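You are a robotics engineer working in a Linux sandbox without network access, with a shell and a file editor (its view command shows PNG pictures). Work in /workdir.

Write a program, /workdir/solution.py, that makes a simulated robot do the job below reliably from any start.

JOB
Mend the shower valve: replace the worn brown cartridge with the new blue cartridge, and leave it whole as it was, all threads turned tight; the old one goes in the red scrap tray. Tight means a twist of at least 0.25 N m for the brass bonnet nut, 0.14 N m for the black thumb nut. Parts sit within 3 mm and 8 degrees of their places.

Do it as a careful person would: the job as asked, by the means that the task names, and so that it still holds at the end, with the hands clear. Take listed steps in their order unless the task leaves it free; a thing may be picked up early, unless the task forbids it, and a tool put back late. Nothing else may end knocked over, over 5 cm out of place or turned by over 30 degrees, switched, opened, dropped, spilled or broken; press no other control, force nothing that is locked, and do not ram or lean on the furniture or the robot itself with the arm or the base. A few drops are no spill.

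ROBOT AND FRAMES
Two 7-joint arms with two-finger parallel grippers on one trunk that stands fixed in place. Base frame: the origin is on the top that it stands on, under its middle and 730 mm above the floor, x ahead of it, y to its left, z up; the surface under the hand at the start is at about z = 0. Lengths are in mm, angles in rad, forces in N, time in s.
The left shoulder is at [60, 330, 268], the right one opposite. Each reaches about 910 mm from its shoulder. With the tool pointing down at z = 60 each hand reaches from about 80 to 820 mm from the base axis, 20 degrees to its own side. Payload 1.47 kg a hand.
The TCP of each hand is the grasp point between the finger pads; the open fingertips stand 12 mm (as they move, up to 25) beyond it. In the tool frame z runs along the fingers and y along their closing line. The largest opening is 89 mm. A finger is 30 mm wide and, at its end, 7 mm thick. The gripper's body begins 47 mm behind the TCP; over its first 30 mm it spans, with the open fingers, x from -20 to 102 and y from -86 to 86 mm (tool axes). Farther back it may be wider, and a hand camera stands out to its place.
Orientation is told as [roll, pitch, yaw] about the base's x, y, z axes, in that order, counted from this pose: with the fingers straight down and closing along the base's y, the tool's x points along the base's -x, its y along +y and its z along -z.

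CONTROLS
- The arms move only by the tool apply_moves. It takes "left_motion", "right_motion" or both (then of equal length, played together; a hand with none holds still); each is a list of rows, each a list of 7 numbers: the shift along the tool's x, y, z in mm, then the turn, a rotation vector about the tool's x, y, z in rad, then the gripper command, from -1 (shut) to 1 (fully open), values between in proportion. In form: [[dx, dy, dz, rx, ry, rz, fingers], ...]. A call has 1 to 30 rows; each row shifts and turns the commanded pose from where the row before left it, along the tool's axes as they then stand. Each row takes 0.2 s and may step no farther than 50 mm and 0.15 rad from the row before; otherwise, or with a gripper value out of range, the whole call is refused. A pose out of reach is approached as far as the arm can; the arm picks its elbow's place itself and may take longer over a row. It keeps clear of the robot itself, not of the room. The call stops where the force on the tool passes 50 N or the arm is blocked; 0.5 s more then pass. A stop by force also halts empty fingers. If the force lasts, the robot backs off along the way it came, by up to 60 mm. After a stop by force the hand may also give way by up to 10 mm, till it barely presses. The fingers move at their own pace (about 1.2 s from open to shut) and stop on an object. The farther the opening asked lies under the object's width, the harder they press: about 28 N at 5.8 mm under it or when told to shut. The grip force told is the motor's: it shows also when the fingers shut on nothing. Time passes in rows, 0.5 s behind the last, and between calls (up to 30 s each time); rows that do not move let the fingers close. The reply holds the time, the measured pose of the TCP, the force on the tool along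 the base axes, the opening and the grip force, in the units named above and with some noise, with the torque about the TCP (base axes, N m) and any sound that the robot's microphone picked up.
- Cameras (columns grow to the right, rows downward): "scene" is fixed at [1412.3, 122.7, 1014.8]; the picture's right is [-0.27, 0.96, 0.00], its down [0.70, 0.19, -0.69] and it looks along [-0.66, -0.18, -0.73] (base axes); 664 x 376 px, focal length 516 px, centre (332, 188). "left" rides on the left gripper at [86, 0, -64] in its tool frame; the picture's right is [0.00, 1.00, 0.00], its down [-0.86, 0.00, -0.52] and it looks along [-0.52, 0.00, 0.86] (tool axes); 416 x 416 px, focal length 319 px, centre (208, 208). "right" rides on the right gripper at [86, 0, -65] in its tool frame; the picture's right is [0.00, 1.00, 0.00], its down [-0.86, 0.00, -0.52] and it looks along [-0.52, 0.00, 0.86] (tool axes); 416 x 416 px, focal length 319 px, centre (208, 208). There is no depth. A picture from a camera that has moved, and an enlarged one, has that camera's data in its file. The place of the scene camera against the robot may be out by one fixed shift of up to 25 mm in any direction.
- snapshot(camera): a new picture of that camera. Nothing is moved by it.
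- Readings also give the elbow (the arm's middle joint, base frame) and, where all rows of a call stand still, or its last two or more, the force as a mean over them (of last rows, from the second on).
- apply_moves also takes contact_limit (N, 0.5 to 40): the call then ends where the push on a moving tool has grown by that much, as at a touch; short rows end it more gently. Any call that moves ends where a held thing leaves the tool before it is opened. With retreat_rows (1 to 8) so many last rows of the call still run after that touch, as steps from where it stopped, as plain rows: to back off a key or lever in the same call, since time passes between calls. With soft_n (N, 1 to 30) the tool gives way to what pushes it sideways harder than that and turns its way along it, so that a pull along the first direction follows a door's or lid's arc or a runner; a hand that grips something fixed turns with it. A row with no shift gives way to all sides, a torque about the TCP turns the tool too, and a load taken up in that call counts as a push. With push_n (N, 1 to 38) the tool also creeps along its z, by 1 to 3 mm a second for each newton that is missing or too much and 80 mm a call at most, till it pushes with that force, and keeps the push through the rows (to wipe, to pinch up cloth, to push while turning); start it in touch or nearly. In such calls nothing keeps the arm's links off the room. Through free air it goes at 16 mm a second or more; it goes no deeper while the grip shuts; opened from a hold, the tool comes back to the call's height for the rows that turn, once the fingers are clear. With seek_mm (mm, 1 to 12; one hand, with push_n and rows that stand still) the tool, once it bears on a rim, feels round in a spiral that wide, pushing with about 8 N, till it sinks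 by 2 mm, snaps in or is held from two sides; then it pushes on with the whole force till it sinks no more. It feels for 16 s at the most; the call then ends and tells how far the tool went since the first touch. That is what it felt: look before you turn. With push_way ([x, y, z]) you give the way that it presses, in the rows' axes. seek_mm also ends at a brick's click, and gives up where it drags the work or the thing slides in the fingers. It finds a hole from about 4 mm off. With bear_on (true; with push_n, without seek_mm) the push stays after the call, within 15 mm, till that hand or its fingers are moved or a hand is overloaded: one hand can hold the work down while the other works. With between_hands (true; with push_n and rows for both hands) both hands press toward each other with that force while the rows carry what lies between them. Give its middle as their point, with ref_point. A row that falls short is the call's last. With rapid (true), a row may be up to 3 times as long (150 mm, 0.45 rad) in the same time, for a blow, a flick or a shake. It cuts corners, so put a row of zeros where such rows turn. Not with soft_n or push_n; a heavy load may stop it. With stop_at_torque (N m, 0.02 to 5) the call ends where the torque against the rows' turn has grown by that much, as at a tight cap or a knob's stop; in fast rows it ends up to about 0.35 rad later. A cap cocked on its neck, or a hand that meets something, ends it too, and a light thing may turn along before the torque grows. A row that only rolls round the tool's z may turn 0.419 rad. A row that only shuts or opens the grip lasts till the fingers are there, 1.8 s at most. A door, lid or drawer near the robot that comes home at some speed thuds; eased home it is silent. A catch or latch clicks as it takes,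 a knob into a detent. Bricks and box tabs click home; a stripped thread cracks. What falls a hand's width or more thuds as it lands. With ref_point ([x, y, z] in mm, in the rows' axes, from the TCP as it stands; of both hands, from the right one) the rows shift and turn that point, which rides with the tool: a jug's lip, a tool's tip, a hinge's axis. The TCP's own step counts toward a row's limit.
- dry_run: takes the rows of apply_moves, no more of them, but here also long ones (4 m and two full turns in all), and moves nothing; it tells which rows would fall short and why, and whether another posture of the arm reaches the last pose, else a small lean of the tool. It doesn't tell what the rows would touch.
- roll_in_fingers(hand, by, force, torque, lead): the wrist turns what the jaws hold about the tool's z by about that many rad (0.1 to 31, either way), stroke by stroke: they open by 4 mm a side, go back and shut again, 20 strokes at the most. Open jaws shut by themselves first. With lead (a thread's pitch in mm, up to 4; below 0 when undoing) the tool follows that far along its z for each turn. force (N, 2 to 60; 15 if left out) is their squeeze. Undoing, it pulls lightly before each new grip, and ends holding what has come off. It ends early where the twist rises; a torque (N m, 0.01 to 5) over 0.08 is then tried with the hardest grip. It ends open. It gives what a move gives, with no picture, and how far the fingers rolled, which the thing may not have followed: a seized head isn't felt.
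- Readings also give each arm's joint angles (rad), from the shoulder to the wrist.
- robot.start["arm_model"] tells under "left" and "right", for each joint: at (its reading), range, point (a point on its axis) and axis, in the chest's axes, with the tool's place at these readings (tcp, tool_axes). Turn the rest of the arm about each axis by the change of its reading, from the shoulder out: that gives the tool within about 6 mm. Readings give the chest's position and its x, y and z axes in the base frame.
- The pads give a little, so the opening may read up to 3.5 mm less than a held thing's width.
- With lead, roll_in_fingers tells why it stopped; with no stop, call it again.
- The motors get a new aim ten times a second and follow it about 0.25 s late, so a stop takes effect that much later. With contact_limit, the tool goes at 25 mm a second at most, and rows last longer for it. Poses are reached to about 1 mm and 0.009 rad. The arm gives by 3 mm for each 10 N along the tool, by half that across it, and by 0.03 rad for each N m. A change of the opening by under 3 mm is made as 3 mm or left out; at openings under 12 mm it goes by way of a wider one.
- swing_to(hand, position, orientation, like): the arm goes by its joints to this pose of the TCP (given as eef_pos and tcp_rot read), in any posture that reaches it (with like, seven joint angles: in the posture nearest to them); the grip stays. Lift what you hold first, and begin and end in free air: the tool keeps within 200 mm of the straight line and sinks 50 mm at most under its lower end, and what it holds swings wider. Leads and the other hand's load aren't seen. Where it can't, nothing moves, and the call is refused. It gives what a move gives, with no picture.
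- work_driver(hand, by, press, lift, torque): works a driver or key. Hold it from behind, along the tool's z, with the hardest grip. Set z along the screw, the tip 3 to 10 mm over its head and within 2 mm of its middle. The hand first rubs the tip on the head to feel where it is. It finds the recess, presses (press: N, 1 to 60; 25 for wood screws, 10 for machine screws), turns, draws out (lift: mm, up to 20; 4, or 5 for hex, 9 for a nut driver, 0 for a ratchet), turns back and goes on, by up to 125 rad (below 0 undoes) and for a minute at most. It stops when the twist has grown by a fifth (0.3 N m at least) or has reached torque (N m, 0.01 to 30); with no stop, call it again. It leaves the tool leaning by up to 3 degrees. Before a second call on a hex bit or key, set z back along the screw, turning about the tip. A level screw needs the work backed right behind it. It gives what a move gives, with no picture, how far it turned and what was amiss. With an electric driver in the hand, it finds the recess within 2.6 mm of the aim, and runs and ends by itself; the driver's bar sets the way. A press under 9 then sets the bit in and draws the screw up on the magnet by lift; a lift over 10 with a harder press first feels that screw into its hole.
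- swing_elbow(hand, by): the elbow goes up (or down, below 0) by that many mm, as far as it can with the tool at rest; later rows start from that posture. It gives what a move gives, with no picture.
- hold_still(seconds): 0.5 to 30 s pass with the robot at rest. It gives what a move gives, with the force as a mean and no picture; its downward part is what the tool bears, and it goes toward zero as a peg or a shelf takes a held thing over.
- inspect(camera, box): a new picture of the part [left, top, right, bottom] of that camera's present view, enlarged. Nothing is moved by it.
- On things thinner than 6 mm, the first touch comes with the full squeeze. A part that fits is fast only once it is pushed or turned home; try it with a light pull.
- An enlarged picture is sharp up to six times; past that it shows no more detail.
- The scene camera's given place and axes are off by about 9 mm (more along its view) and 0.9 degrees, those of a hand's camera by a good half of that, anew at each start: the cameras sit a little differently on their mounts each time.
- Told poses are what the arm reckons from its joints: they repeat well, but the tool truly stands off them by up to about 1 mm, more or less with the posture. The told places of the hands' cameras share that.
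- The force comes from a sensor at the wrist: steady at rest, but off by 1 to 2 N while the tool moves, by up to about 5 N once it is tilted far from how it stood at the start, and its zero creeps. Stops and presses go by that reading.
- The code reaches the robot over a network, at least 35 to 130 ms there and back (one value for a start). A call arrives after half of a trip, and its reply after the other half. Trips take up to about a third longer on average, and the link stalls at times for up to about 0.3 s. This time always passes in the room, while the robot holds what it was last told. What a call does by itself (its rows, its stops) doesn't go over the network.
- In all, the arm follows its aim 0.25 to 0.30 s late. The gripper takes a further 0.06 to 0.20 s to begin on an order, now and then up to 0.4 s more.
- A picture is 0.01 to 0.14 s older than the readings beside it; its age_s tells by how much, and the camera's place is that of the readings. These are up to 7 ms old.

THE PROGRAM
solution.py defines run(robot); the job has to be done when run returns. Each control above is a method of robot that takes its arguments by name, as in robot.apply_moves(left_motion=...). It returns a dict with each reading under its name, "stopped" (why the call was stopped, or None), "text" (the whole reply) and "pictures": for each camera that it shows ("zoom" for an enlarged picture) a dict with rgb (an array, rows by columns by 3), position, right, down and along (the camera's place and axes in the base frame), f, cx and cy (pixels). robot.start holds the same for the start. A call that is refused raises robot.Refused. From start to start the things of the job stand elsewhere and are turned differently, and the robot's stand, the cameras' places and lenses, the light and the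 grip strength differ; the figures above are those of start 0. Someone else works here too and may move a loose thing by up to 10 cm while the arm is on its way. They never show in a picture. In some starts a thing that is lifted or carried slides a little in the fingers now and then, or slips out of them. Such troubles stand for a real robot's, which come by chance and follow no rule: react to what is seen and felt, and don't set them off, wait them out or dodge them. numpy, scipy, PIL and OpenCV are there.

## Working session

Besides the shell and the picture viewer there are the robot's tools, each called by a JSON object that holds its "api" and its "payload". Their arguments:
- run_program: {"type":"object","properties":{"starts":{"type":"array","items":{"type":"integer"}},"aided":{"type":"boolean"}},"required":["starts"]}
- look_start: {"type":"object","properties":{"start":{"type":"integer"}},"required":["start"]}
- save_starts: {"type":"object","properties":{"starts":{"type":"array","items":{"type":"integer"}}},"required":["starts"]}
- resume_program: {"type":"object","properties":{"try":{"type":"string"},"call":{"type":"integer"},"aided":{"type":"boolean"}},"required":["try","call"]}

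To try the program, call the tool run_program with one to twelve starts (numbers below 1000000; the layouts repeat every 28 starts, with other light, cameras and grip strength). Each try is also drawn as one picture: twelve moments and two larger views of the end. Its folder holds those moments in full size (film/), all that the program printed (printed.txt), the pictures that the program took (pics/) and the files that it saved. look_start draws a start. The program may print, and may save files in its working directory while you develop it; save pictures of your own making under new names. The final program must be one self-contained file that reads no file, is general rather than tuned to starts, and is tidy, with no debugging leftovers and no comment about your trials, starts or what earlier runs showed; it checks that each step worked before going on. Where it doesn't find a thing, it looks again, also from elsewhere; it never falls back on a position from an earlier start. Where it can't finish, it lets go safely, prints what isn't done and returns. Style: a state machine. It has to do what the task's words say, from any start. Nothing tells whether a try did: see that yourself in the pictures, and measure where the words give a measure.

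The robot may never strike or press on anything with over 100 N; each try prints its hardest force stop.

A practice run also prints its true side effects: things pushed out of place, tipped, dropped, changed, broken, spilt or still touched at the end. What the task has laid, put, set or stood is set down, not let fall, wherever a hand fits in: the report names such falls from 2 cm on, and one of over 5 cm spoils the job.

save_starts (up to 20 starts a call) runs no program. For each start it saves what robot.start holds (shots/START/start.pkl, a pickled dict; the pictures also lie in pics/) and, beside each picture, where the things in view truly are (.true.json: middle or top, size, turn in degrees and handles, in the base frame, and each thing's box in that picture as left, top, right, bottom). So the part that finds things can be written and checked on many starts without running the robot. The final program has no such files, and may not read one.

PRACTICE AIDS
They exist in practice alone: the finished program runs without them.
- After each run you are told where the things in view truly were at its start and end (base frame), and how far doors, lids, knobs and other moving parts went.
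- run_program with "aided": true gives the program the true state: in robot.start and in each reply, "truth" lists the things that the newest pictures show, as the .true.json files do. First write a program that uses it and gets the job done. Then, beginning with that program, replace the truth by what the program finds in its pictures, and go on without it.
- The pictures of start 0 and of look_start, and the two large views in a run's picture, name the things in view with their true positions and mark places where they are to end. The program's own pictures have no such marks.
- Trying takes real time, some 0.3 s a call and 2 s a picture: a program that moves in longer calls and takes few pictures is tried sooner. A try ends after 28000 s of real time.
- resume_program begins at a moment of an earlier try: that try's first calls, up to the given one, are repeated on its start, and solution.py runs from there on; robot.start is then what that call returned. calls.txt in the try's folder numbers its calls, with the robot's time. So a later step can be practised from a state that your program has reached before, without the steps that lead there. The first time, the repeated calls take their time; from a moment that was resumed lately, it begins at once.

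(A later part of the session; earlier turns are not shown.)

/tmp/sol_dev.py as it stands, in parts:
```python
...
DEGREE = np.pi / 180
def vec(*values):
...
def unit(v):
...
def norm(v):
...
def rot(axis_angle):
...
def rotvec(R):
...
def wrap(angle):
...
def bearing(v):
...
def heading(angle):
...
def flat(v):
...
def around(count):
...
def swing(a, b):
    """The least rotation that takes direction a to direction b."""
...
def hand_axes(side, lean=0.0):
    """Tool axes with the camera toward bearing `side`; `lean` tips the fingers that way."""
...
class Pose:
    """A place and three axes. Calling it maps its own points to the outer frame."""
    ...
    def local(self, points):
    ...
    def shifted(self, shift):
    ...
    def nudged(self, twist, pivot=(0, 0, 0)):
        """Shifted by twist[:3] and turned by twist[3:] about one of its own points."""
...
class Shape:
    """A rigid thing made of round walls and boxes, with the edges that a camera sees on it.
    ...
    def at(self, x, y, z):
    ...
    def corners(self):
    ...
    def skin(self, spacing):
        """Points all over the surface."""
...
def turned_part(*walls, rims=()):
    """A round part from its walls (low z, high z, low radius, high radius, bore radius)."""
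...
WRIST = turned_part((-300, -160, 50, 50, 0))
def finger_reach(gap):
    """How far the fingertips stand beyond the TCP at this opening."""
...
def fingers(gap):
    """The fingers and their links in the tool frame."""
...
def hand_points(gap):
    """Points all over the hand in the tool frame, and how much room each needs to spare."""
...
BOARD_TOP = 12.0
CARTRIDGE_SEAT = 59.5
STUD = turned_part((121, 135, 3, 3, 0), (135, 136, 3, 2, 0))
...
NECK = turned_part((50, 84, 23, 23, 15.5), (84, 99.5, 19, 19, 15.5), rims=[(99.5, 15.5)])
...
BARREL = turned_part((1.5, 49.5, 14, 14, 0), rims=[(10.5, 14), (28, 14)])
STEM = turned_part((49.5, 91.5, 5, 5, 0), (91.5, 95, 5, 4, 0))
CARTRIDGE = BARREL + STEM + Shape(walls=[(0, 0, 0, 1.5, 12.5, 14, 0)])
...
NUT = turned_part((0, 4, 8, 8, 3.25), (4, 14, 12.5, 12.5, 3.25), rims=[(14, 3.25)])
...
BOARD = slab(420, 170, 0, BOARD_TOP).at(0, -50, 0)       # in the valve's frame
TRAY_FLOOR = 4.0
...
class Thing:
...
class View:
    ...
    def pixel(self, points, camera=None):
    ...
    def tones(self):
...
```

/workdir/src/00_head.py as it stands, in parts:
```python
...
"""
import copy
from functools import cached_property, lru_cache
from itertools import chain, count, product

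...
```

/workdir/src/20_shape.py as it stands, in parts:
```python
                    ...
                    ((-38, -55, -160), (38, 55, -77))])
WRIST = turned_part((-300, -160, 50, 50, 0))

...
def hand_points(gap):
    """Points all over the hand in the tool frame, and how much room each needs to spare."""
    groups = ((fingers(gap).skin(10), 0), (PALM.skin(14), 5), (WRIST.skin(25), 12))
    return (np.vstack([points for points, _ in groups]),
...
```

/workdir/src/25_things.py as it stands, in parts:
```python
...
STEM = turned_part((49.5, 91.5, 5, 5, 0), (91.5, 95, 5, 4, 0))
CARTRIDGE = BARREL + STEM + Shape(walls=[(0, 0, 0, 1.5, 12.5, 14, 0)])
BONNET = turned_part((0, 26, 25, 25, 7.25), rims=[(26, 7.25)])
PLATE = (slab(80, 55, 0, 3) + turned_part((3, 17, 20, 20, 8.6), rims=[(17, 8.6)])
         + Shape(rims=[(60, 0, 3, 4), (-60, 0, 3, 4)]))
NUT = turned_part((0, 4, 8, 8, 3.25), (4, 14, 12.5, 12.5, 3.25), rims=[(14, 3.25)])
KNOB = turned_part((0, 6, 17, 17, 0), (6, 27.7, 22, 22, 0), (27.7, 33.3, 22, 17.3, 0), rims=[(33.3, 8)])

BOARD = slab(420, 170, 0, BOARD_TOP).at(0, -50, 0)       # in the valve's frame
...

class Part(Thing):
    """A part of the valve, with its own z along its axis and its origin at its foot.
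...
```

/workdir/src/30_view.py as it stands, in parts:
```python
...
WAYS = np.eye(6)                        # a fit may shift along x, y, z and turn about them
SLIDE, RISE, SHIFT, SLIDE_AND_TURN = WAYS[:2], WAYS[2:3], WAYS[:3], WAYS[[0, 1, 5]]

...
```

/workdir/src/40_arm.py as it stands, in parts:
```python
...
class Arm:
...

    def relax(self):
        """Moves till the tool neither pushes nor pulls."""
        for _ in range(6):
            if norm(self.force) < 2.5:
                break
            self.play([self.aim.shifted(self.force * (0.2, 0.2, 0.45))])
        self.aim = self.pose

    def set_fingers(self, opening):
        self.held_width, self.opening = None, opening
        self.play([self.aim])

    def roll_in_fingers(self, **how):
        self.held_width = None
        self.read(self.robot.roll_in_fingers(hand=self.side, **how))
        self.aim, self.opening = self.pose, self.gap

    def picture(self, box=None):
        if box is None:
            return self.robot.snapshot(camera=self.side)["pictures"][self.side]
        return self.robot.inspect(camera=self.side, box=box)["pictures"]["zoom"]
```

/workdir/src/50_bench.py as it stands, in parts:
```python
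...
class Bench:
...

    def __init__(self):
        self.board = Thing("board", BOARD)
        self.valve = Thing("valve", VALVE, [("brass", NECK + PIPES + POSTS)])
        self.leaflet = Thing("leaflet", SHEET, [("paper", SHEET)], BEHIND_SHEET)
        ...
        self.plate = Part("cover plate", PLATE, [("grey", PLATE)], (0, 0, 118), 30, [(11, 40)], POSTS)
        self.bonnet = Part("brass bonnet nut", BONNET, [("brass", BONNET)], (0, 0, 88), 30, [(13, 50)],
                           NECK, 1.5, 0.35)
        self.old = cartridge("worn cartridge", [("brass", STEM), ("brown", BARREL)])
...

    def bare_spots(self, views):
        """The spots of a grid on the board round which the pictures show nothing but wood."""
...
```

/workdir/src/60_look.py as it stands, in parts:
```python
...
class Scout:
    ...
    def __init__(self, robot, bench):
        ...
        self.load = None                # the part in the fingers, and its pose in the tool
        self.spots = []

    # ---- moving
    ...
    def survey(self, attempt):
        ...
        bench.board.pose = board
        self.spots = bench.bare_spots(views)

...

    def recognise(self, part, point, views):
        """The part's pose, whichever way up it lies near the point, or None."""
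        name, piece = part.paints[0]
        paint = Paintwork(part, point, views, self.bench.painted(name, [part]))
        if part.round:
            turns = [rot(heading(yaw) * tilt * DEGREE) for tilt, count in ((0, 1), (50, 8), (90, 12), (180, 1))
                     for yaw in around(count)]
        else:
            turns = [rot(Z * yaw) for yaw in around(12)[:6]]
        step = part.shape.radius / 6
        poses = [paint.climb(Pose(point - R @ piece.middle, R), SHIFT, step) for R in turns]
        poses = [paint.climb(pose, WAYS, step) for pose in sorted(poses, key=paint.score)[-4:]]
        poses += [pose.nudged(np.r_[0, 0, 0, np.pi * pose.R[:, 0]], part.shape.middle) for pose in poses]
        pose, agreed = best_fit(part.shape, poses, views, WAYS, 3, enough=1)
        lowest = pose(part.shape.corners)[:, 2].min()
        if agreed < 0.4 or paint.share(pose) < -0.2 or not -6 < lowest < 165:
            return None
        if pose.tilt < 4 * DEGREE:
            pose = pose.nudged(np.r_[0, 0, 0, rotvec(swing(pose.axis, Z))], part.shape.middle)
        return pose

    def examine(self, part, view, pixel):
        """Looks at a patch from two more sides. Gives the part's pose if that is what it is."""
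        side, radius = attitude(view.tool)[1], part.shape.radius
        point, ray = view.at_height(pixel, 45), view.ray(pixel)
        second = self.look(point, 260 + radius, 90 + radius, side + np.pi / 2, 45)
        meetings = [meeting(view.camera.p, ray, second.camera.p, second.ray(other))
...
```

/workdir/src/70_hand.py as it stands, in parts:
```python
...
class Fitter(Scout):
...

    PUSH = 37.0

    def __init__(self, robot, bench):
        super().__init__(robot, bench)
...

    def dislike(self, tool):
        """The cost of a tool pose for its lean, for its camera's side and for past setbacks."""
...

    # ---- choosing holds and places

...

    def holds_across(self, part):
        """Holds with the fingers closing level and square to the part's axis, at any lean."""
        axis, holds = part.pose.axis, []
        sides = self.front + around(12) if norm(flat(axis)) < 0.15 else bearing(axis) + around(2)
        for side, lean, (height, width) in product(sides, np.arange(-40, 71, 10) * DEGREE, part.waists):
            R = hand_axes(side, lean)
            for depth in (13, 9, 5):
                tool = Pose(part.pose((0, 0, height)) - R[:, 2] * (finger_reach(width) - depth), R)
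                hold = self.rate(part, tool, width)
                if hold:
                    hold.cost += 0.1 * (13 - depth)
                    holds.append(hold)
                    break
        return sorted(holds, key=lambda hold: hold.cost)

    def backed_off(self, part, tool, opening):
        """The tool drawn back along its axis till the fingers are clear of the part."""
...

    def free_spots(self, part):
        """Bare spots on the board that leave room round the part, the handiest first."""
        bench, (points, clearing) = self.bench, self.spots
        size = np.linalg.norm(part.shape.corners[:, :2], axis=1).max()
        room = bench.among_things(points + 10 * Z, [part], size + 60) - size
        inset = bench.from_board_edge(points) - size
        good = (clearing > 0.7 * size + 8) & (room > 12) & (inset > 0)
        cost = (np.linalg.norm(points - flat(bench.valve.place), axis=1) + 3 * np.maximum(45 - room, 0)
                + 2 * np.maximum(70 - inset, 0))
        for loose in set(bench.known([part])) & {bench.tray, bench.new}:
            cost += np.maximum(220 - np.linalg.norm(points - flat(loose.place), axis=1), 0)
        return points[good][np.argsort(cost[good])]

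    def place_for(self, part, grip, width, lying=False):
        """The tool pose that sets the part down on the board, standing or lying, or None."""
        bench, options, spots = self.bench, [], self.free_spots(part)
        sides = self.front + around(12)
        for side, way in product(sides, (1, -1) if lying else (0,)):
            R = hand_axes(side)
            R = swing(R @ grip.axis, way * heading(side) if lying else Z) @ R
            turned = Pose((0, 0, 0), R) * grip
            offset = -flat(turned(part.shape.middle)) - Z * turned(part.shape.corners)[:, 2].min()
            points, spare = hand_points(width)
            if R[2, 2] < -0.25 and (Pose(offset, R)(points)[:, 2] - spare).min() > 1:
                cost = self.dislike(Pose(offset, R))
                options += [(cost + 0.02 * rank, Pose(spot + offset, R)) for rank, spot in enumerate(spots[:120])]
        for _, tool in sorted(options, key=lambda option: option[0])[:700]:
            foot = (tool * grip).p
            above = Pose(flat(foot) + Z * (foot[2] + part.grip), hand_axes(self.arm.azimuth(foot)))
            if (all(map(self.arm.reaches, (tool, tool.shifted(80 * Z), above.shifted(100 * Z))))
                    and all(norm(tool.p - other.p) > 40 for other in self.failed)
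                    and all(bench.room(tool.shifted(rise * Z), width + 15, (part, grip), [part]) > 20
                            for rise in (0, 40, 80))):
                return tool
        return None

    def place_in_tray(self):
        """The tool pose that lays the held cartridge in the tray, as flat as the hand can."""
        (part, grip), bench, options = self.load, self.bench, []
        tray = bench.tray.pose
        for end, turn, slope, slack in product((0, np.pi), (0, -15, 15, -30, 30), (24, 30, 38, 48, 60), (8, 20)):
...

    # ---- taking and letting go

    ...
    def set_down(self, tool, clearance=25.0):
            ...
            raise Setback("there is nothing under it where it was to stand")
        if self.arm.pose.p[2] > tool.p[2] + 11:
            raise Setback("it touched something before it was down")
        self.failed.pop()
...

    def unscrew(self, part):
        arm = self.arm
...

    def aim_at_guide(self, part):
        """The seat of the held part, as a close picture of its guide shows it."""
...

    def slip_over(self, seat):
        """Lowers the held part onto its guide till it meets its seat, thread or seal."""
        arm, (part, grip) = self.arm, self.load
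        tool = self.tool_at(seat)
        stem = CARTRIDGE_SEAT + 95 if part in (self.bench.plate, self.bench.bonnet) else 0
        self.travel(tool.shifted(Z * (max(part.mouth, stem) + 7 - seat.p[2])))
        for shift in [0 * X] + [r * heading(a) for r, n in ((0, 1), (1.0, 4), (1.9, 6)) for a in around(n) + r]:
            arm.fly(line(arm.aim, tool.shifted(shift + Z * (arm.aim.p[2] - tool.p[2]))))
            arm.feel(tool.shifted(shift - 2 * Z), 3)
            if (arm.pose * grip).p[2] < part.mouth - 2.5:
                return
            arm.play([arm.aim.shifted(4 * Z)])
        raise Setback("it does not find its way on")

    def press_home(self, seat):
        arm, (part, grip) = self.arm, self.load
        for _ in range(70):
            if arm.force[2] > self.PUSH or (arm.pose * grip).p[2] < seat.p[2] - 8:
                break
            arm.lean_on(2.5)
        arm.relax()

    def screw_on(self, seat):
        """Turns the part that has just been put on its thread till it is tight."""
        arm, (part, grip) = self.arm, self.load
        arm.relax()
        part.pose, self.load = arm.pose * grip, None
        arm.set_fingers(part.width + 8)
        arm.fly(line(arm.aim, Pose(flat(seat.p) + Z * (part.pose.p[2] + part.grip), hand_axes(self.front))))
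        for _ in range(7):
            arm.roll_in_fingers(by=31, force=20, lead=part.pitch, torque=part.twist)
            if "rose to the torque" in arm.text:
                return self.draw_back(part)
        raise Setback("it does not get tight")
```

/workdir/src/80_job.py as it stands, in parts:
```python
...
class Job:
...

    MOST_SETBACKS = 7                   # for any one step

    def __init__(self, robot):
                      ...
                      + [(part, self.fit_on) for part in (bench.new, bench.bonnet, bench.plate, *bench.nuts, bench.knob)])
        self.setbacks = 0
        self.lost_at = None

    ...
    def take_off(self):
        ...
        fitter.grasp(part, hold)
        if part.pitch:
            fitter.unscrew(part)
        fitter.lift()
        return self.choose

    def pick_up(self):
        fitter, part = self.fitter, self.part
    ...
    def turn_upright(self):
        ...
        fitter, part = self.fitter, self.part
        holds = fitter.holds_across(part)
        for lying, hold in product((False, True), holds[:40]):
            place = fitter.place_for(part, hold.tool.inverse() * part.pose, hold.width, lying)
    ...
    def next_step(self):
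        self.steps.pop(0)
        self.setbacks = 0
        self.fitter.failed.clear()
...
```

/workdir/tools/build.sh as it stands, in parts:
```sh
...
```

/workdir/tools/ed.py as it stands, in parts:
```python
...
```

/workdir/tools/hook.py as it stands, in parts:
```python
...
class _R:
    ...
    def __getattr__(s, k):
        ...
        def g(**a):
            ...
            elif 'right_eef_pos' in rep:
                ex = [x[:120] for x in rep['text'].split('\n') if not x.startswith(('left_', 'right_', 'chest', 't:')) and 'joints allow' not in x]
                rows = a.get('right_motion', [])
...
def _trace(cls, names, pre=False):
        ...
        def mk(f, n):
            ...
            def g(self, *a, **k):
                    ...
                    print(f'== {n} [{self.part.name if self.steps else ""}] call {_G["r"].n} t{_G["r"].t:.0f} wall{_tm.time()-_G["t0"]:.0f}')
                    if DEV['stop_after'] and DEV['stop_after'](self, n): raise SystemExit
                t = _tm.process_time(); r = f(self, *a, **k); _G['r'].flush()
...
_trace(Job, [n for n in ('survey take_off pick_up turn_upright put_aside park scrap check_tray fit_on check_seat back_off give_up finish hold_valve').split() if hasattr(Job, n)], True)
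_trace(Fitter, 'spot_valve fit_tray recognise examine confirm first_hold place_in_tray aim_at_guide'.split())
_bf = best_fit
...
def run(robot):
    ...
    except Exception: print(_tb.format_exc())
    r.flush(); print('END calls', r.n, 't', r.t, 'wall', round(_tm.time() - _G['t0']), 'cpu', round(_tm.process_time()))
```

```bash
cd /workdir && python - <<'E'
exec(open('/workdir/tools/ed.py').read())
# --- models
rep('20','WRIST = turned_part((-300, -160, 50, 50, 0))','WRIST = turned_part((-330, -200, 120, 120, 0), (-200, -160, 50, 50, 0))     # whichever way it is bent')
rep('20','(WRIST.skin(25), 12))','(WRIST.skin(30), 12))')
rep('25','CARTRIDGE = BARREL + STEM + Shape(walls=[(0, 0, 0, 1.5, 12.5, 14, 0)])','CARTRIDGE = BARREL + STEM + Shape(walls=[(0, 0, 0, 1.5, 12.5, 14, 0)])')
rep('25','rims=[(26, 7.25)])','rims=[(26, 7.25), (0, 19.3)])')
rep('25','rims=[(14, 3.25)])','rims=[(14, 3.25), (0, 3.25)])')
rep('25','(27.7, 33.3, 22, 17.3, 0), rims=[(33.3, 8)])','(27.7, 33.3, 22, 17.3, 0),\n                   rims=[(33.3, 8), (0, 5.5)])')
between('25','class Part(Thing)',None,'''class Thread:
    """A thread's pitch, how far a part travels along it, and the torque to tighten it with."""

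    def __init__(self, pitch, travel, twist):
        self.pitch, self.travel, self.twist = pitch, travel, twist

    def advance(self, angle):
        return self.pitch * angle / (2 * np.pi)


class Part(Thing):
    """A part of the valve, with its own z along its axis and its origin at its foot.

    seat:    where its foot is on the valve
    grip:    the TCP's height over its foot when it is held along its axis
    waists:  (height, width) of the places where it can be pinched; the first goes with `grip`
    guide:   the piece of the valve that it slips over or into, in the valve's frame
    """

    def __init__(self, name, shape, paints, seat, grip, waists, guide, thread=None):
        super().__init__(name, shape, paints)
        self.seat, self.grip, self.waists, self.guide, self.thread = vec(*seat), grip, waists, guide, thread
        self.width = waists[0][1]
        self.height = shape.corners[:, 2].max()
        self.mouth = guide.corners[:, 2].max()
        self.round = not shape.boxes
        self.skin = shape.skin(8)
        self.seated = True


def cartridge(name, paints):
    return Part(name, CARTRIDGE, paints, (0, 0, CARTRIDGE_SEAT), 77.5, [(72, 10), (28, 28)], NECK)


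def thumb_nut(x):
    return Part("black thumb nut", NUT, [("black", NUT)], (x, 0, 121), 31, [(9, 25), (7, 25)], STUD.at(x, 0, 0),
                Thread(1.0, 6.0, 0.2))


''')
rep('50','''(0, 0, 88), 30, [(13, 50)],
                           NECK, 1.5, 0.35)''','''(0, 0, 88), 34, [(13, 50)],
                           NECK, Thread(1.5, 4.5, 0.35))''')
between('50','    def bare_spots',None,'''    def map_bare_wood(self, views):
        """Notes for each spot of the board how far round it the pictures show nothing but wood."""
        bare = np.zeros(self.GRID.shape[:2], bool)
        for view in views:
            grey = view.tones.mean(-1)
            busy = np.hypot(cv2.Sobel(grey, -1, 1, 0), cv2.Sobel(grey, -1, 0, 1)) > 40
            plain = (view.colour("wood") > 0.5) & ~busy & ~view.behind_hand
            plain &= ~view.shadow_of([(thing.solid, thing.pose) for thing in self.known()])
            plain[[0, -1]] = plain[:, [0, -1]] = False
            bare |= view.sample(plain.astype(np.float32), view.pixel(self.board.pose(self.GRID))) > 0.5
        bare[[0, -1]] = bare[:, [0, -1]] = False
        self.bare = 5 * cv2.distanceTransform(bare.astype(np.uint8), cv2.DIST_L2, 5)

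    def bare_round(self, points):
        """How far the board is bare round the spots under these points."""
        cells = np.round((self.board.pose.local(points) - self.GRID[0, 0])[:, :2] / 5).astype(int)
        return self.bare[tuple(np.clip(cells, 0, np.array(self.bare.shape) - 1).T)]


''')
rep('50','''    def __init__(self):
        self.board = Thing("board", BOARD)
''','''    GRID = np.mgrid[-415:416:5.0, -215:116:5.0, BOARD_TOP:BOARD_TOP + 1][..., 0].transpose(1, 2, 0)

    def __init__(self):
        self.board, self.bare = Thing("board", BOARD), None
''')
rep('60','self.spots = bench.bare_spots(views)','bench.map_bare_wood(views)')
rep('60','        self.spots = []\n','')
# --- recognising
between('60','    def recognise','    def examine','''    def recognise(self, part, point, views):
        """The part's pose, whichever way up it lies near the point, or None."""
        shape, (name, piece) = part.shape, part.paints[0]
        paint = Paintwork(part, point, views, self.bench.painted(name, [part]))
        if part.round:
            turns = [rot(heading(yaw) * tilt * DEGREE) for tilt, ways in ((0, 1), (50, 8), (90, 12))
                     for yaw in around(ways)]
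        else:
            turns = [rot(Z * yaw) for yaw in around(12)[:6]]
        poses = [paint.climb(Pose(point - R @ piece.middle, R), SHIFT, shape.radius / 6) for R in turns]
        poses = [paint.climb(pose, WAYS, shape.radius / 6) for pose in sorted(poses, key=paint.score)[-4:]]
        if part.round:
            poses += [pose.nudged(np.r_[0, 0, 0, np.pi * pose.R[:, 0]], shape.middle) for pose in poses]
        found = []
        for pose in poses:
            pose = fit(shape, pose, views, WAYS, 3)
            square = round(pose.tilt / (np.pi / 2)) * np.pi / 2
            settled = pose.nudged(np.r_[0, 0, 0, unit(np.cross(Z, pose.axis)) * (square - pose.tilt)], shape.middle)
            for trial, favour in ((pose, 1.0), (fit(shape, settled, views, SHIFT_AND_TURN, 3), 1.25)):
                agreed = agreement(shape, trial, views)
                if agreed > 0.4 and paint.share(trial) > -0.2 and -6 < trial(shape.corners)[:, 2].min() < 165:
                    edges = sum(len(view.edges_of(shape, trial)[0]) for view in views)
                    found.append((favour * (agreed - 0.35) * np.sqrt(edges), trial))
        return max(found, key=lambda item: item[0], default=(0, None))[1]

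''')
rep('30','SLIDE, RISE, SHIFT, SLIDE_AND_TURN = WAYS[:2], WAYS[2:3], WAYS[:3], WAYS[[0, 1, 5]]','SLIDE, RISE, SHIFT = WAYS[:2], WAYS[2:3], WAYS[:3]\nSLIDE_AND_TURN, SHIFT_AND_TURN = WAYS[[0, 1, 5]], WAYS[[0, 1, 2, 5]]')
# --- arm
between('40','    def relax','    def set_fingers','''    def relax(self):
        """Takes the strain out of the arm: the tool then neither pushes nor pulls."""
        if norm(self.force) > 6:
            self.play([self.pose])
        for _ in range(4):
            if norm(self.force) < 2.5:
                break
            self.play([self.aim.shifted(self.force * (0.2, 0.2, 0.45))])
        self.aim = self.pose

''')
rep('40','''        self.aim, self.opening = self.pose, self.gap

    def picture''','''        self.aim, self.opening = self.pose, self.gap
        rolled = re.search(r"fingers rolled: (\\S+)", self.text)
        return abs(float(rolled.group(1))) if rolled else 0.0

    def picture''')
rep('40','''    def roll_in_fingers(self, **how):
''','''    def roll_in_fingers(self, **how):
        """Gives the angle that the fingers rolled."""
''')
rep('00','import copy\n','import copy\nimport re\n')
# --- holds and places
between('70','    def dislike','    # ---- choosing','''    def setbacks_at(self, tool):
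        return sum(norm(tool.p - other.p) < 25 and norm(rotvec(tool.R.T @ other.R)) < 0.2 for other in self.failed)

    def dislike(self, tool):
        """The cost of a tool pose for its lean, for its camera's side and for past setbacks."""
        lean, side = attitude(tool)
        return norm(lean) + 0.3 * abs(wrap(side - self.front)) + self.setbacks_at(tool)

''')
between('70','    def holds_across','    def backed_off','''    def holds_across(self, part):
        """Holds with the fingers closing level and square to the part's axis, at any lean."""
        axis, holds = part.pose.axis, []
        sides = self.front + around(12) if norm(flat(axis)) < 0.15 else bearing(axis) + around(2)
        for side, lean, (height, width) in product(sides, np.arange(-50, 61, 10) * DEGREE, part.waists):
            R = hand_axes(side, lean)
            for rank, (off_middle, depth) in enumerate(self.PAD_SPOTS):
                on_pad = vec(-off_middle * np.sign(lean), 0, finger_reach(width) - depth)
                hold = self.rate(part, Pose(part.pose((0, 0, height)) - R @ on_pad, R), width)
                if hold:
                    hold.cost += 0.15 * rank
                    holds.append(hold)
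                    break
        return sorted(holds, key=lambda hold: hold.cost)

''')
rep('70','''    PUSH = 37.0
''','''    PUSH = 37.0
    PAD_SPOTS = [(0, 13), (0, 9), (7, 8), (0, 5), (11, 4)]      # toward the pad's low corner, from its tip
''')
between('70','    def free_spots','    # ---- taking and letting go','''    def free_spots(self, part):
        """Bare spots on the board that leave room round the part, the handiest first."""
        bench = self.bench
        points = bench.board.pose(bench.GRID[::4, ::4].reshape(-1, 3))
        size = np.ptp(part.shape.corners[:, :2], axis=0).min() / 2
        room = bench.among_things(points + 10 * Z, [part], size + 60) - size
        away = np.linalg.norm(points - flat(self.arm.shoulder), axis=1)
        good = (bench.bare_round(points) > size + 8) & (room > 12) & (250 < away) & (away < 690)
        cost = (np.linalg.norm(points - flat(bench.valve.place), axis=1) + 3 * np.maximum(45 - room, 0)
                + 2 * np.maximum(70 + size - bench.from_board_edge(points), 0) * part.round)
        for loose in set(bench.known([part])) & {bench.tray, bench.new}:
            cost += np.maximum(220 - np.linalg.norm(points - flat(loose.place), axis=1), 0)
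        return points[good][np.argsort(cost[good])]

    def can_take_again(self, part, pose):
        """Whether the hand could take the part up from this pose, to fit it or to stand it up."""
        if pose.tilt < 0.1:
            tool = Pose(pose((0, 0, part.grip)), hand_axes(self.arm.azimuth(pose.p)))
        else:
            R = hand_axes(bearing(-pose.axis), 45 * DEGREE)
            tool = Pose(pose((0, 0, part.waists[0][0])) - 20 * R[:, 2], R)
        return (self.arm.reaches(tool) and self.arm.reaches(tool.shifted(100 * Z))
                and (pose.tilt < 0.1 or self.bench.room(tool, part.width + 15, but=[part]) > 10))

    def place_for(self, part, grip, width, lying=False):
        """The tool pose that sets the part down on the board, standing or lying, or None."""
        bench, options, spots = self.bench, [], self.free_spots(part)[:200]
        for side, way in product(self.front + around(12), (1, -1) if lying else (0,)):
            R = hand_axes(side)
            R = swing(R @ grip.axis, way * heading(side) if lying else Z) @ R
            turned = Pose((0, 0, 0), R) * grip
            offset = -flat(turned(part.shape.middle)) - Z * turned(part.shape.corners)[:, 2].min()
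            points, spare = hand_points(width)
            if R[2, 2] < -0.5 and (Pose(offset, R)(points)[:, 2] - spare).min() > 1:
                cost = self.dislike(Pose(offset, R))
                options += [(cost + 0.02 * rank, Pose(spot + offset, R)) for rank, spot in enumerate(spots)]
        tools = [tool for _, tool in sorted(options, key=lambda option: option[0])]
        for margin, tool in product((20, 8), tools):
            if (bench.bare_round((tool * grip)(part.shape.corners)).min() > margin / 2
                    and self.arm.reaches(tool) and self.arm.reaches(tool.shifted(80 * Z))
                    and all(norm(tool.p - other.p) > 40 for other in self.failed)
                    and all(bench.room(tool.shifted(rise * Z), width + 15, (part, grip), [part]) > margin
                            for rise in (0, 40, 80))
                    and self.can_take_again(part, tool * grip)):
                return tool
        return None

    def place_in_tray(self):
        """The tool pose that lays the held cartridge in the tray, as flat as the arm can."""
        (part, grip), bench, options = self.load, self.bench, []
        tray = bench.tray.pose
        for end, turn, slope, slack in product((0, np.pi), range(-45, 46, 15), (26, 32, 38, 45, 55, 90), (8, 20)):
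            side = bearing(tray.R[:, 0]) + end + turn * DEGREE
            R = hand_axes(side, (90 - slope) * DEGREE)
            R = swing(R @ grip.axis, -R[:, 2]) @ R
            rim = (Pose((0, 0, 0), R) * grip)(part.shape.corners)
            foot = tray((0, 0, TRAY_FLOOR)) + heading(side) * (53 - slack)
            tool = Pose(foot - flat(R @ grip.p) - Z * rim[:, 2].min(), R)
            if (self.arm.reaches(tool, 2) and self.arm.reaches(tool.shifted(40 * Z), 2)
                    and bench.headroom(tool, 25) > 12 and bench.room(tool.shifted(8 * Z), 25, self.load) > 4
                    and all(bench.room(tool.shifted(rise * Z), 25, self.load, [bench.tray]) > 12 for rise in (0, 50))):
                options.append((slope + abs(turn) / 4 + slack / 3 + 25 * self.setbacks_at(tool), tool))
        for _, tool in sorted(options, key=lambda option: option[0])[:20]:
            if self.arm.could_follow(self.route(tool.shifted(35 * Z)) + [tool]):
                return tool
        raise Setback("the hand cannot get at the tray")

''')
rep('70','''        if self.arm.pose.p[2] > tool.p[2] + 11:
''','''        if self.arm.pose.p[2] > tool.p[2] + 11 or "blocked" in self.arm.text:
''')
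between('70','    def unscrew','    def aim_at_guide','''    def poise_over(self, part, seat, rise):
        """Puts the open fingers squarely round a part that is so far up its thread."""
        arm = self.arm
        arm.set_fingers(part.width + 8)
        arm.fly(line(arm.aim, Pose(seat.p + Z * (rise + part.grip), hand_axes(attitude(arm.aim)[1]))))

    def unscrew(self, part):
        arm, thread, seat, rolled = self.arm, part.thread, self.bench.seat_of(part), 0.0
        self.load = None
        for _ in range(7):
            rolled += arm.roll_in_fingers(by=-31, force=45, lead=-thread.pitch)
            if "come off" in arm.text:
                arm.opening, arm.held_width = 0, part.width
                self.load = part, Pose((0, 0, part.grip), rot(X * np.pi))
                return
            self.poise_over(part, seat, min(thread.advance(rolled), thread.travel) - 1)
        raise Setback("it does not come off its thread")

''')
between('70','    def slip_over',None,'''    def slip_over(self, seat):
        """Lowers the held part onto its guide till it meets its seat, thread or seal."""
        arm, (part, grip) = self.arm, self.load
        tool = self.tool_at(seat)
        stem = CARTRIDGE_SEAT + 95 if part in (self.bench.plate, self.bench.bonnet) else 0
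        self.travel(tool.shifted(Z * (max(part.mouth, stem) + 7 - seat.p[2])))
        for shift in [0 * X] + [r * heading(a) for r, n in ((0, 1), (1.0, 4), (1.9, 6)) for a in around(n) + r]:
            arm.fly(line(arm.aim, tool.shifted(shift + Z * (arm.aim.p[2] - tool.p[2]))))
            arm.feel(tool.shifted(shift - 2 * Z), 3)
            self.press(part.mouth - 4, 7 if part.thread else 20)
            if (arm.pose * grip).p[2] < part.mouth - 2:
                return
            arm.relax()
            arm.play([arm.aim.shifted(5 * Z)])
        raise Setback("it does not find its way on")

    def press(self, height, force):
        """Pushes the held part down till its foot is at that height or the push is that hard."""
        arm, grip = self.arm, self.load[1]
        for _ in range(70):
            if arm.force[2] > force or (arm.pose * grip).p[2] < height:
                break
            arm.lean_on(2.5)

    def press_on_top(self, part):
        """Pushes a seated part home with the tips of the shut fingers."""
        arm, top = self.arm, self.bench.seat_of(part)((0, 0, part.height + finger_reach(0)))
        self.travel(Pose(top + 22 * Z, hand_axes(self.front)))
        arm.set_fingers(0)
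        if arm.feel(arm.aim.shifted(-27 * Z), 3):
            raise Setback("it is not where it was put")
        for _ in range(40):
            if arm.force[2] > self.PUSH:
                break
            arm.lean_on(2.5)
        arm.relax()
        arm.fly([arm.aim.shifted(25 * Z)])

    def screw_on(self, seat):
        """Turns the part that has just been put on its thread till a second try finds it tight."""
        arm, (part, grip) = self.arm, self.load
        thread, rolled, tight = part.thread, 0.0, False
        arm.relax()
        part.pose, self.load = arm.pose * grip, None
        for _ in range(9):
            self.poise_over(part, seat, max(thread.travel - thread.advance(rolled), 0))
            more = arm.roll_in_fingers(by=31, force=20, lead=thread.pitch, torque=thread.twist)
            was_tight, tight, rolled = tight, "rose to the torque" in arm.text, rolled + more
            if tight and was_tight and more < 1:
                return self.draw_back(part)
        raise Setback("it does not get tight")


''')
# --- job
rep('80','''        if part.pitch:
            fitter.unscrew(part)''','''        if part.thread:
            fitter.unscrew(part)''')
rep('80','''        if part.pitch:
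            fitter.screw_on(seat)
        else:
            fitter.press_home(seat)
            fitter.let_go()
''','''        if part.thread:
            fitter.screw_on(seat)
        elif part is self.bench.knob:
            fitter.press(seat.p[2] + 2, 24)
            fitter.let_go()
            fitter.press_on_top(part)
        else:
            fitter.press(seat.p[2] - 8, fitter.PUSH)
            fitter.let_go()
''')
rep('80','''        holds = fitter.holds_across(part)
        for lying''','''        self.turns += 1
        if self.turns > self.MOST_TURNS:
            raise Setback("it does not stay upright")
        holds = fitter.holds_across(part)
        for lying''')
rep('80','''    MOST_SETBACKS = 7                   # for any one step
''','''    MOST_SETBACKS, MOST_TURNS = 9, 12   # for any one step
''')
rep('80','''        self.setbacks = 0
        self.lost_at = None''','''        self.setbacks = self.turns = 0
        self.lost_at = None''')
rep('80','''        self.steps.pop(0)
        self.setbacks = 0''','''        self.steps.pop(0)
        self.setbacks = self.turns = 0''')
rep('80','holds[:40]','holds[:60]')
# hook
h='/workdir/tools/hook.py'
rep(h,"and 'joints allow' not in x]","and 'joints allow' not in x and not x.startswith(('hardest press', 'stops so far'))]\n                ex = [x.replace('the force on the tool changed by as much as was asked', 'TOUCH').split('; the commanded')[0].replace('stopped in row ', 'r').replace(' (right hand)', '').replace('stopped: the twist at the wrist rose to the torque asked for', 'TIGHT') for x in ex]")
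rep(h,"                    if DEV['stop_after'] and","                    if _G['r'].t > DEV.get('tmax', 2100): raise SystemExit\n                    if DEV['stop_after'] and")
rep(h,"'spot_valve fit_tray recognise examine confirm first_hold place_in_tray aim_at_guide'","'spot_valve fit_tray recognise examine confirm first_hold place_in_tray aim_at_guide'")
rep(h,"r.flush(); print('END calls'","r.flush(); print('\\n' * DEV.get('pad', 0) + (' ' * 100 + '\\n') * 22); print('END calls'")
E
tools/build.sh dev "DEV['quiet']=True; DEV['stop_after']=lambda job,n: n=='take_off'"
```

```text
1809 solution.py
```

{"api": "run_program", "payload": {"starts": [1,2,3,6,7,9,10,11,12,13,14,15], "aided": true}}

```text
start 1: the program ran to its end; ended at 45 s after 25 calls; force stops 0; side effects: none; picture: runs/022_start1/film.png
truly, at the start (base frame, mm): new blue cartridge middle [605.0, 111.0, 60.0], turned 90.0 degrees; white shower knob middle [523.0, -106.0, 155.0], turned 45.0 degrees; nickel cover plate middle [523.0, -106.0, 127.0], turned 45.0 degrees; black thumb nut middle [481.0, -148.0, 128.0], turned 45.0 degrees; black thumb nut middle [566.0, -64.0, 128.0], turned 45.0 degrees; red scrap tray top [813.0, 28.0, 16.0], turned 45.0 degrees; leaflet middle [326.0, 86.0, 133.0], turned 44.0 degrees; shower valve middle [523.0, -106.0, 74.0], turned 45.0 degrees; shower valve board middle [559.0, -141.0, 12.0], turned 45.0 degrees
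truly, at the end (base frame, mm): new blue cartridge middle [605.0, 111.0, 60.0], turned 90.0 degrees; white shower knob middle [523.0, -106.0, 155.0], turned 45.0 degrees; nickel cover plate middle [523.0, -106.0, 127.0], turned 45.0 degrees; black thumb nut middle [481.0, -148.0, 128.0], turned 45.0 degrees; black thumb nut middle [566.0, -64.0, 128.0], turned 45.0 degrees; red scrap tray top [813.0, 28.0, 16.0], turned 45.0 degrees; leaflet middle [326.0, 86.0, 133.0], turned 44.0 degrees; shower valve middle [523.0, -106.0, 74.0], turned 45.0 degrees; red scrap tray middle [813.0, 28.0, 27.0], turned 45.0 degrees; shower valve board middle [559.0, -141.0, 12.0], turned 45.0 degrees
.169
  recognise new cartridge [604.13 113.76  37.28] -> P[604.08 111.66  12.52] tilt0.0@-63 yaw31.8 cpu1.6
  examine new cartridge v0 [353.7  223.83] -> P[604.08 111.66  12.52] tilt0.0@-63 yaw31.8 cpu1.7
== take_off [knob] call 25 t45 wall61
                                                                                                    
                                                                                                    
                                                                                                    
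                                                                                                    
                                                                                                    
                                                                                                    
                                                                                                    
                                                                                                    
                                                                                                    
                                                                                                    
                                                                                                    
                                                                                                    
                                                                                                    
                                                                                                    
                                                                                                    
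                                                                                                    
                                                                                                    
                                                                                                    
                                                                                                    
                                                                                                    
                                                                                                    
                                                                                                    

END calls 25 t 44.6 wall 61 cpu 5

start 2: the program ran to its end; ended at 44 s after 27 calls; force stops 0; side effects: none; picture: runs/022_start2/film.png
truly, at the start (base frame, mm): new blue cartridge middle [462.0, -19.0, 60.0], turned -159.0 degrees; white shower knob middle [523.0, -106.0, 155.0], turned 45.0 degrees; nickel cover plate middle [523.0, -106.0, 127.0], turned 45.0 degrees; black thumb nut middle [481.0, -148.0, 128.0], turned 45.0 degrees; black thumb nut middle [566.0, -64.0, 128.0], turned 45.0 degrees; red scrap tray top [708.0, 125.0, 16.0], turned 133.0 degrees; shower valve middle [523.0, -106.0, 74.0], turned 45.0 degrees; leaflet middle [342.0, 78.0, 133.0], turned 45.0 degrees; shower valve board middle [559.0, -141.0, 12.0], turned 45.0 degrees
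truly, at the end (base frame, mm): new blue cartridge middle [462.0, -19.0, 60.0], turned -159.0 degrees; white shower knob middle [523.0, -106.0, 155.0], turned 45.0 degrees; brass bonnet nut middle [523.0, -106.0, 101.0], turned 45.0 degrees; nickel cover plate middle [523.0, -106.0, 127.0], turned 45.0 degrees; black thumb nut middle [481.0, -148.0, 128.0], turned 45.0 degrees; black thumb nut middle [566.0, -64.0, 128.0], turned 45.0 degrees; red scrap tray top [708.0, 125.0, 16.0], turned 133.0 degrees; leaflet middle [342.0, 78.0, 133.0], turned 45.0 degrees; shower valve middle [523.0, -106.0, 74.0], turned 45.0 degrees; shower valve board middle [559.0, -141.0, 12.0], turned 45.0 degrees; red scrap tray middle [708.0, 125.0, 27.0], turned 133.0 degrees
63
  recognise new cartridge [460.17 -19.19  42.16] -> P[461.65 -19.65  13.23] tilt0.0@139 yaw-28.0 cpu1.8
  examine new cartridge v0 [269.01 145.13] -> P[461.65 -19.65  13.23] tilt0.0@139 yaw-28.0 cpu1.9
== take_off [knob] call 27 t43 wall57
                                                                                                    
                                                                                                    
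                                                                                                    
                                                                                                    
                                                                                                    
                                                                                                    
                                                                                                    
                                                                                                    
                                                                                                    
                                                                                                    
                                                                                                    
                                                                                                    
                                                                                                    
                                                                                                    
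                                                                                                    
                                                                                                    
                                                                                                    
                                                                                                    
                                                                                                    
                                                                                                    
                                                                                                    
                                                                                                    

END calls 27 t 43.4 wall 57 cpu 5

start 3: the program ran to its end; ended at 273 s after 163 calls; force stops 0; side effects: none; picture: runs/022_start3/film.png
truly, at the start (base frame, mm): new blue cartridge middle [519.0, 232.0, 60.0], turned 153.0 degrees; white shower knob middle [453.0, 35.0, 155.0], turned 45.0 degrees; nickel cover plate middle [453.0, 35.0, 127.0], turned 45.0 degrees; black thumb nut middle [410.0, -7.0, 128.0], turned 45.0 degrees; black thumb nut middle [495.0, 78.0, 128.0], turned 45.0 degrees; red scrap tray top [623.0, 272.0, 16.0], turned -58.0 degrees; leaflet middle [227.0, 259.0, 133.0], turned 50.0 degrees; shower valve middle [453.0, 35.0, 74.0], turned 45.0 degrees; red scrap tray middle [623.0, 272.0, 27.0], turned -58.0 degrees; shower valve board middle [488.0, 0.0, 12.0], turned 45.0 degrees
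truly, at the end (base frame, mm): new blue cartridge middle [519.0, 232.0, 60.0], turned 153.0 degrees; white shower knob middle [453.0, 35.0, 155.0], turned 45.0 degrees; nickel cover plate middle [453.0, 35.0, 127.0], turned 45.0 degrees; black thumb nut middle [410.0, -7.0, 128.0], turned 45.0 degrees; black thumb nut middle [495.0, 78.0, 128.0], turned 45.0 degrees; red scrap tray top [623.0, 272.0, 16.0], turned -58.0 degrees; leaflet middle [227.0, 259.0, 133.0], turned 50.0 degrees
rass bonnet nut
Not done: fit on, cover plate
Not done: fit on, black thumb nut
Not done: fit on, black thumb nut
Not done: fit on, knob
    #163 t273 apply1 [106.6, 212.4, 369.5] [-0.002, -0.003, 2.274] F [0.4, 0.2, 0.0] gap 88.8 j7 2.168
                                                                                                    
                                                                                                    
                                                                                                    
                                                                                                    
                                                                                                    
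                                                                                                    
                                                                                                    
                                                                                                    
                                                                                                    
                                                                                                    
                                                                                                    
                                                                                                    
                                                                                                    
                                                                                                    
                                                                                                    
                                                                                                    
                                                                                                    
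                                                                                                    
                                                                                                    
                                                                                                    
                                                                                                    
                                                                                                    

END calls 163 t 273.2 wall 307 cpu 9

start 6: the program ran to its end; ended at 311 s after 199 calls; force stops 0; side effects: none; picture: runs/022_start6/film.png
truly, at the start (base frame, mm): new blue cartridge middle [650.0, 97.0, 60.0], turned 46.0 degrees; white shower knob middle [594.0, -106.0, 155.0], turned 45.0 degrees; nickel cover plate middle [594.0, -106.0, 127.0], turned 45.0 degrees; black thumb nut middle [552.0, -148.0, 128.0], turned 45.0 degrees; black thumb nut middle [636.0, -64.0, 128.0], turned 45.0 degrees; red scrap tray top [884.0, 28.0, 16.0], turned 45.0 degrees; leaflet middle [400.0, 93.0, 133.0], turned 47.0 degrees; shower valve middle [594.0, -106.0, 74.0], turned 45.0 degrees
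truly, at the end (base frame, mm): new blue cartridge middle [650.0, 97.0, 60.0], turned 46.0 degrees; white shower knob middle [594.0, -106.0, 155.0], turned 45.0 degrees; nickel cover plate middle [594.0, -106.0, 127.0], turned 45.0 degrees; black thumb nut middle [552.0, -148.0, 128.0], turned 45.0 degrees; black thumb nut middle [636.0, -64.0, 128.0], turned 45.0 degrees; red scrap tray top [884.0, 28.0, 16.0], turned 45.0 degrees; leaflet middle [400.0, 93.0, 133.0], turned 47.0 degrees; light bulb middle [-14.0, 622.0, 202.0], turned 135.0 degrees; shower valve middle [594.0, -106.0, 74.0], turned 45.0 degrees
n, brass bonnet nut
Not done: fit on, cover plate
Not done: fit on, black thumb nut
Not done: fit on, black thumb nut
Not done: fit on, knob
    #199 t311 apply1 [348.3, 33.7, 370.3] [-0.004, 0.0, 1.68] F [0.0, 0.2, 0.6] gap 88.7 j7 1.525
                                                                                                    
                                                                                                    
                                                                                                    
                                                                                                    
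                                                                                                    
                                                                                                    
                                                                                                    
                                                                                                    
                                                                                                    
                                                                                                    
                                                                                                    
                                                                                                    
                                                                                                    
                                                                                                    
                                                                                                    
                                                                                                    
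                                                                                                    
                                                                                                    
                                                                                                    
                                                                                                    
                                                                                                    
                                                                                                    

END calls 199 t 310.7 wall 350 cpu 10

start 7: the program ran to its end; ended at 47 s after 25 calls; force stops 0; side effects: none; picture: runs/022_start7/film.png
truly, at the start (base frame, mm): new blue cartridge middle [593.0, 118.0, 60.0], turned 57.0 degrees; white shower knob middle [523.0, -106.0, 155.0], turned 45.0 degrees; nickel cover plate middle [523.0, -106.0, 127.0], turned 45.0 degrees; black thumb nut middle [481.0, -148.0, 128.0], turned 45.0 degrees; black thumb nut middle [566.0, -64.0, 128.0], turned 45.0 degrees; red scrap tray top [813.0, 28.0, 16.0], turned 45.0 degrees; leaflet middle [340.0, 77.0, 133.0], turned 45.0 degrees; shower valve middle [523.0, -106.0, 74.0], turned 45.0 degrees; shower valve board middle [559.0, -141.0, 12.0], turned 45.0 degrees
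truly, at the end (base frame, mm): new blue cartridge middle [593.0, 118.0, 60.0], turned 57.0 degrees; white shower knob middle [523.0, -106.0, 155.0], turned 45.0 degrees; nickel cover plate middle [523.0, -106.0, 127.0], turned 45.0 degrees; black thumb nut middle [481.0, -148.0, 128.0], turned 45.0 degrees; black thumb nut middle [566.0, -64.0, 128.0], turned 45.0 degrees; red scrap tray top [813.0, 28.0, 16.0], turned 45.0 degrees; leaflet middle [340.0, 77.0, 133.0], turned 45.0 degrees; shower valve middle [523.0, -106.0, 74.0], turned 45.0 degrees; red scrap tray middle [813.0, 28.0, 27.0], turned 45.0 degrees; shower valve board middle [559.0, -141.0, 12.0], turned 45.0 degrees

  recognise new cartridge [593.87 121.3   35.68] -> P[592.78 119.72  12.75] tilt0.0@-101 yaw-18.7 cpu1.5
  examine new cartridge v0 [352.97 213.28] -> P[592.78 119.72  12.75] tilt0.0@-101 yaw-18.7 cpu1.6
== take_off [knob] call 25 t46 wall61
                                                                                                    
                                                                                                    
                                                                                                    
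                                                                                                    
                                                                                                    
                                                                                                    
                                                                                                    
                                                                                                    
                                                                                                    
                                                                                                    
                                                                                                    
                                                                                                    
                                                                                                    
                                                                                                    
                                                                                                    
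                                                                                                    
                                                                                                    
                                                                                                    
                                                                                                    
                                                                                                    
                                                                                                    
                                                                                                    

END calls 25 t 46.5 wall 61 cpu 5

start 9: the program ran to its end; ended at 49 s after 26 calls; force stops 0; side effects: none; picture: runs/022_start9/film.png
truly, at the start (base frame, mm): new blue cartridge middle [650.0, 70.0, 60.0], turned -47.0 degrees; white shower knob middle [594.0, -106.0, 155.0], turned 45.0 degrees; brass bonnet nut middle [594.0, -106.0, 101.0], turned 45.0 degrees; nickel cover plate middle [594.0, -106.0, 127.0], turned 45.0 degrees; black thumb nut middle [552.0, -148.0, 128.0], turned 45.0 degrees; black thumb nut middle [636.0, -64.0, 128.0], turned 45.0 degrees; red scrap tray top [884.0, 28.0, 16.0], turned 45.0 degrees; leaflet middle [383.0, 108.0, 133.0], turned 41.0 degrees; shower valve middle [594.0, -106.0, 74.0], turned 45.0 degrees
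truly, at the end (base frame, mm): new blue cartridge middle [650.0, 70.0, 60.0], turned -47.0 degrees; white shower knob middle [594.0, -106.0, 155.0], turned 45.0 degrees; brass bonnet nut middle [594.0, -106.0, 101.0], turned 45.0 degrees; nickel cover plate middle [594.0, -106.0, 127.0], turned 45.0 degrees; black thumb nut middle [552.0, -148.0, 128.0], turned 45.0 degrees; black thumb nut middle [636.0, -64.0, 128.0], turned 45.0 degrees; red scrap tray top [884.0, 28.0, 16.0], turned 45.0 degrees; shower valve middle [594.0, -106.0, 74.0], turned 45.0 degrees; leaflet middle [383.0, 108.0, 133.0], turned 41.0 degrees; shower valve board middle [629.0, -141.0, 12.0], turned 45.0 degrees; red scrap tray middle [884.0, 28.0, 27.0], turned 45.0 degrees; radio tuning knob middle [56.0, 760.0, 206.0], turned to 0.0 degrees (shut 0.0, open 270.0); light bulb middle [-14.0, 622.0, 202.0], turned 135.0 degrees
truly, parts that move: radio tuning knob turns from 0 (shut) to 270 (open) degrees: 0 at the start, 0 to 0 on the way, 0 at the end
.426
  recognise new cartridge [649.55  70.76  39.75] -> P[649.78  70.22  11.64] tilt0.0@173 yaw11.2 cpu1.6
  examine new cartridge v0 [322.27 242.04] -> P[649.78  70.22  11.64] tilt0.0@173 yaw11.2 cpu1.7
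== take_off [knob] call 26 t49 wall67
                                                                                                    
                                                                                                    
                                                                                                    
                                                                                                    
                                                                                                    
                                                                                                    
                                                                                                    
                                                                                                    
                                                                                                    
                                                                                                    
                                                                                                    
                                                                                                    
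                                                                                                    
                                                                                                    
                                                                                                    
                                                                                                    
                                                                                                    
                                                                                                    
                                                                                                    
                                                                                                    
                                                                                                    
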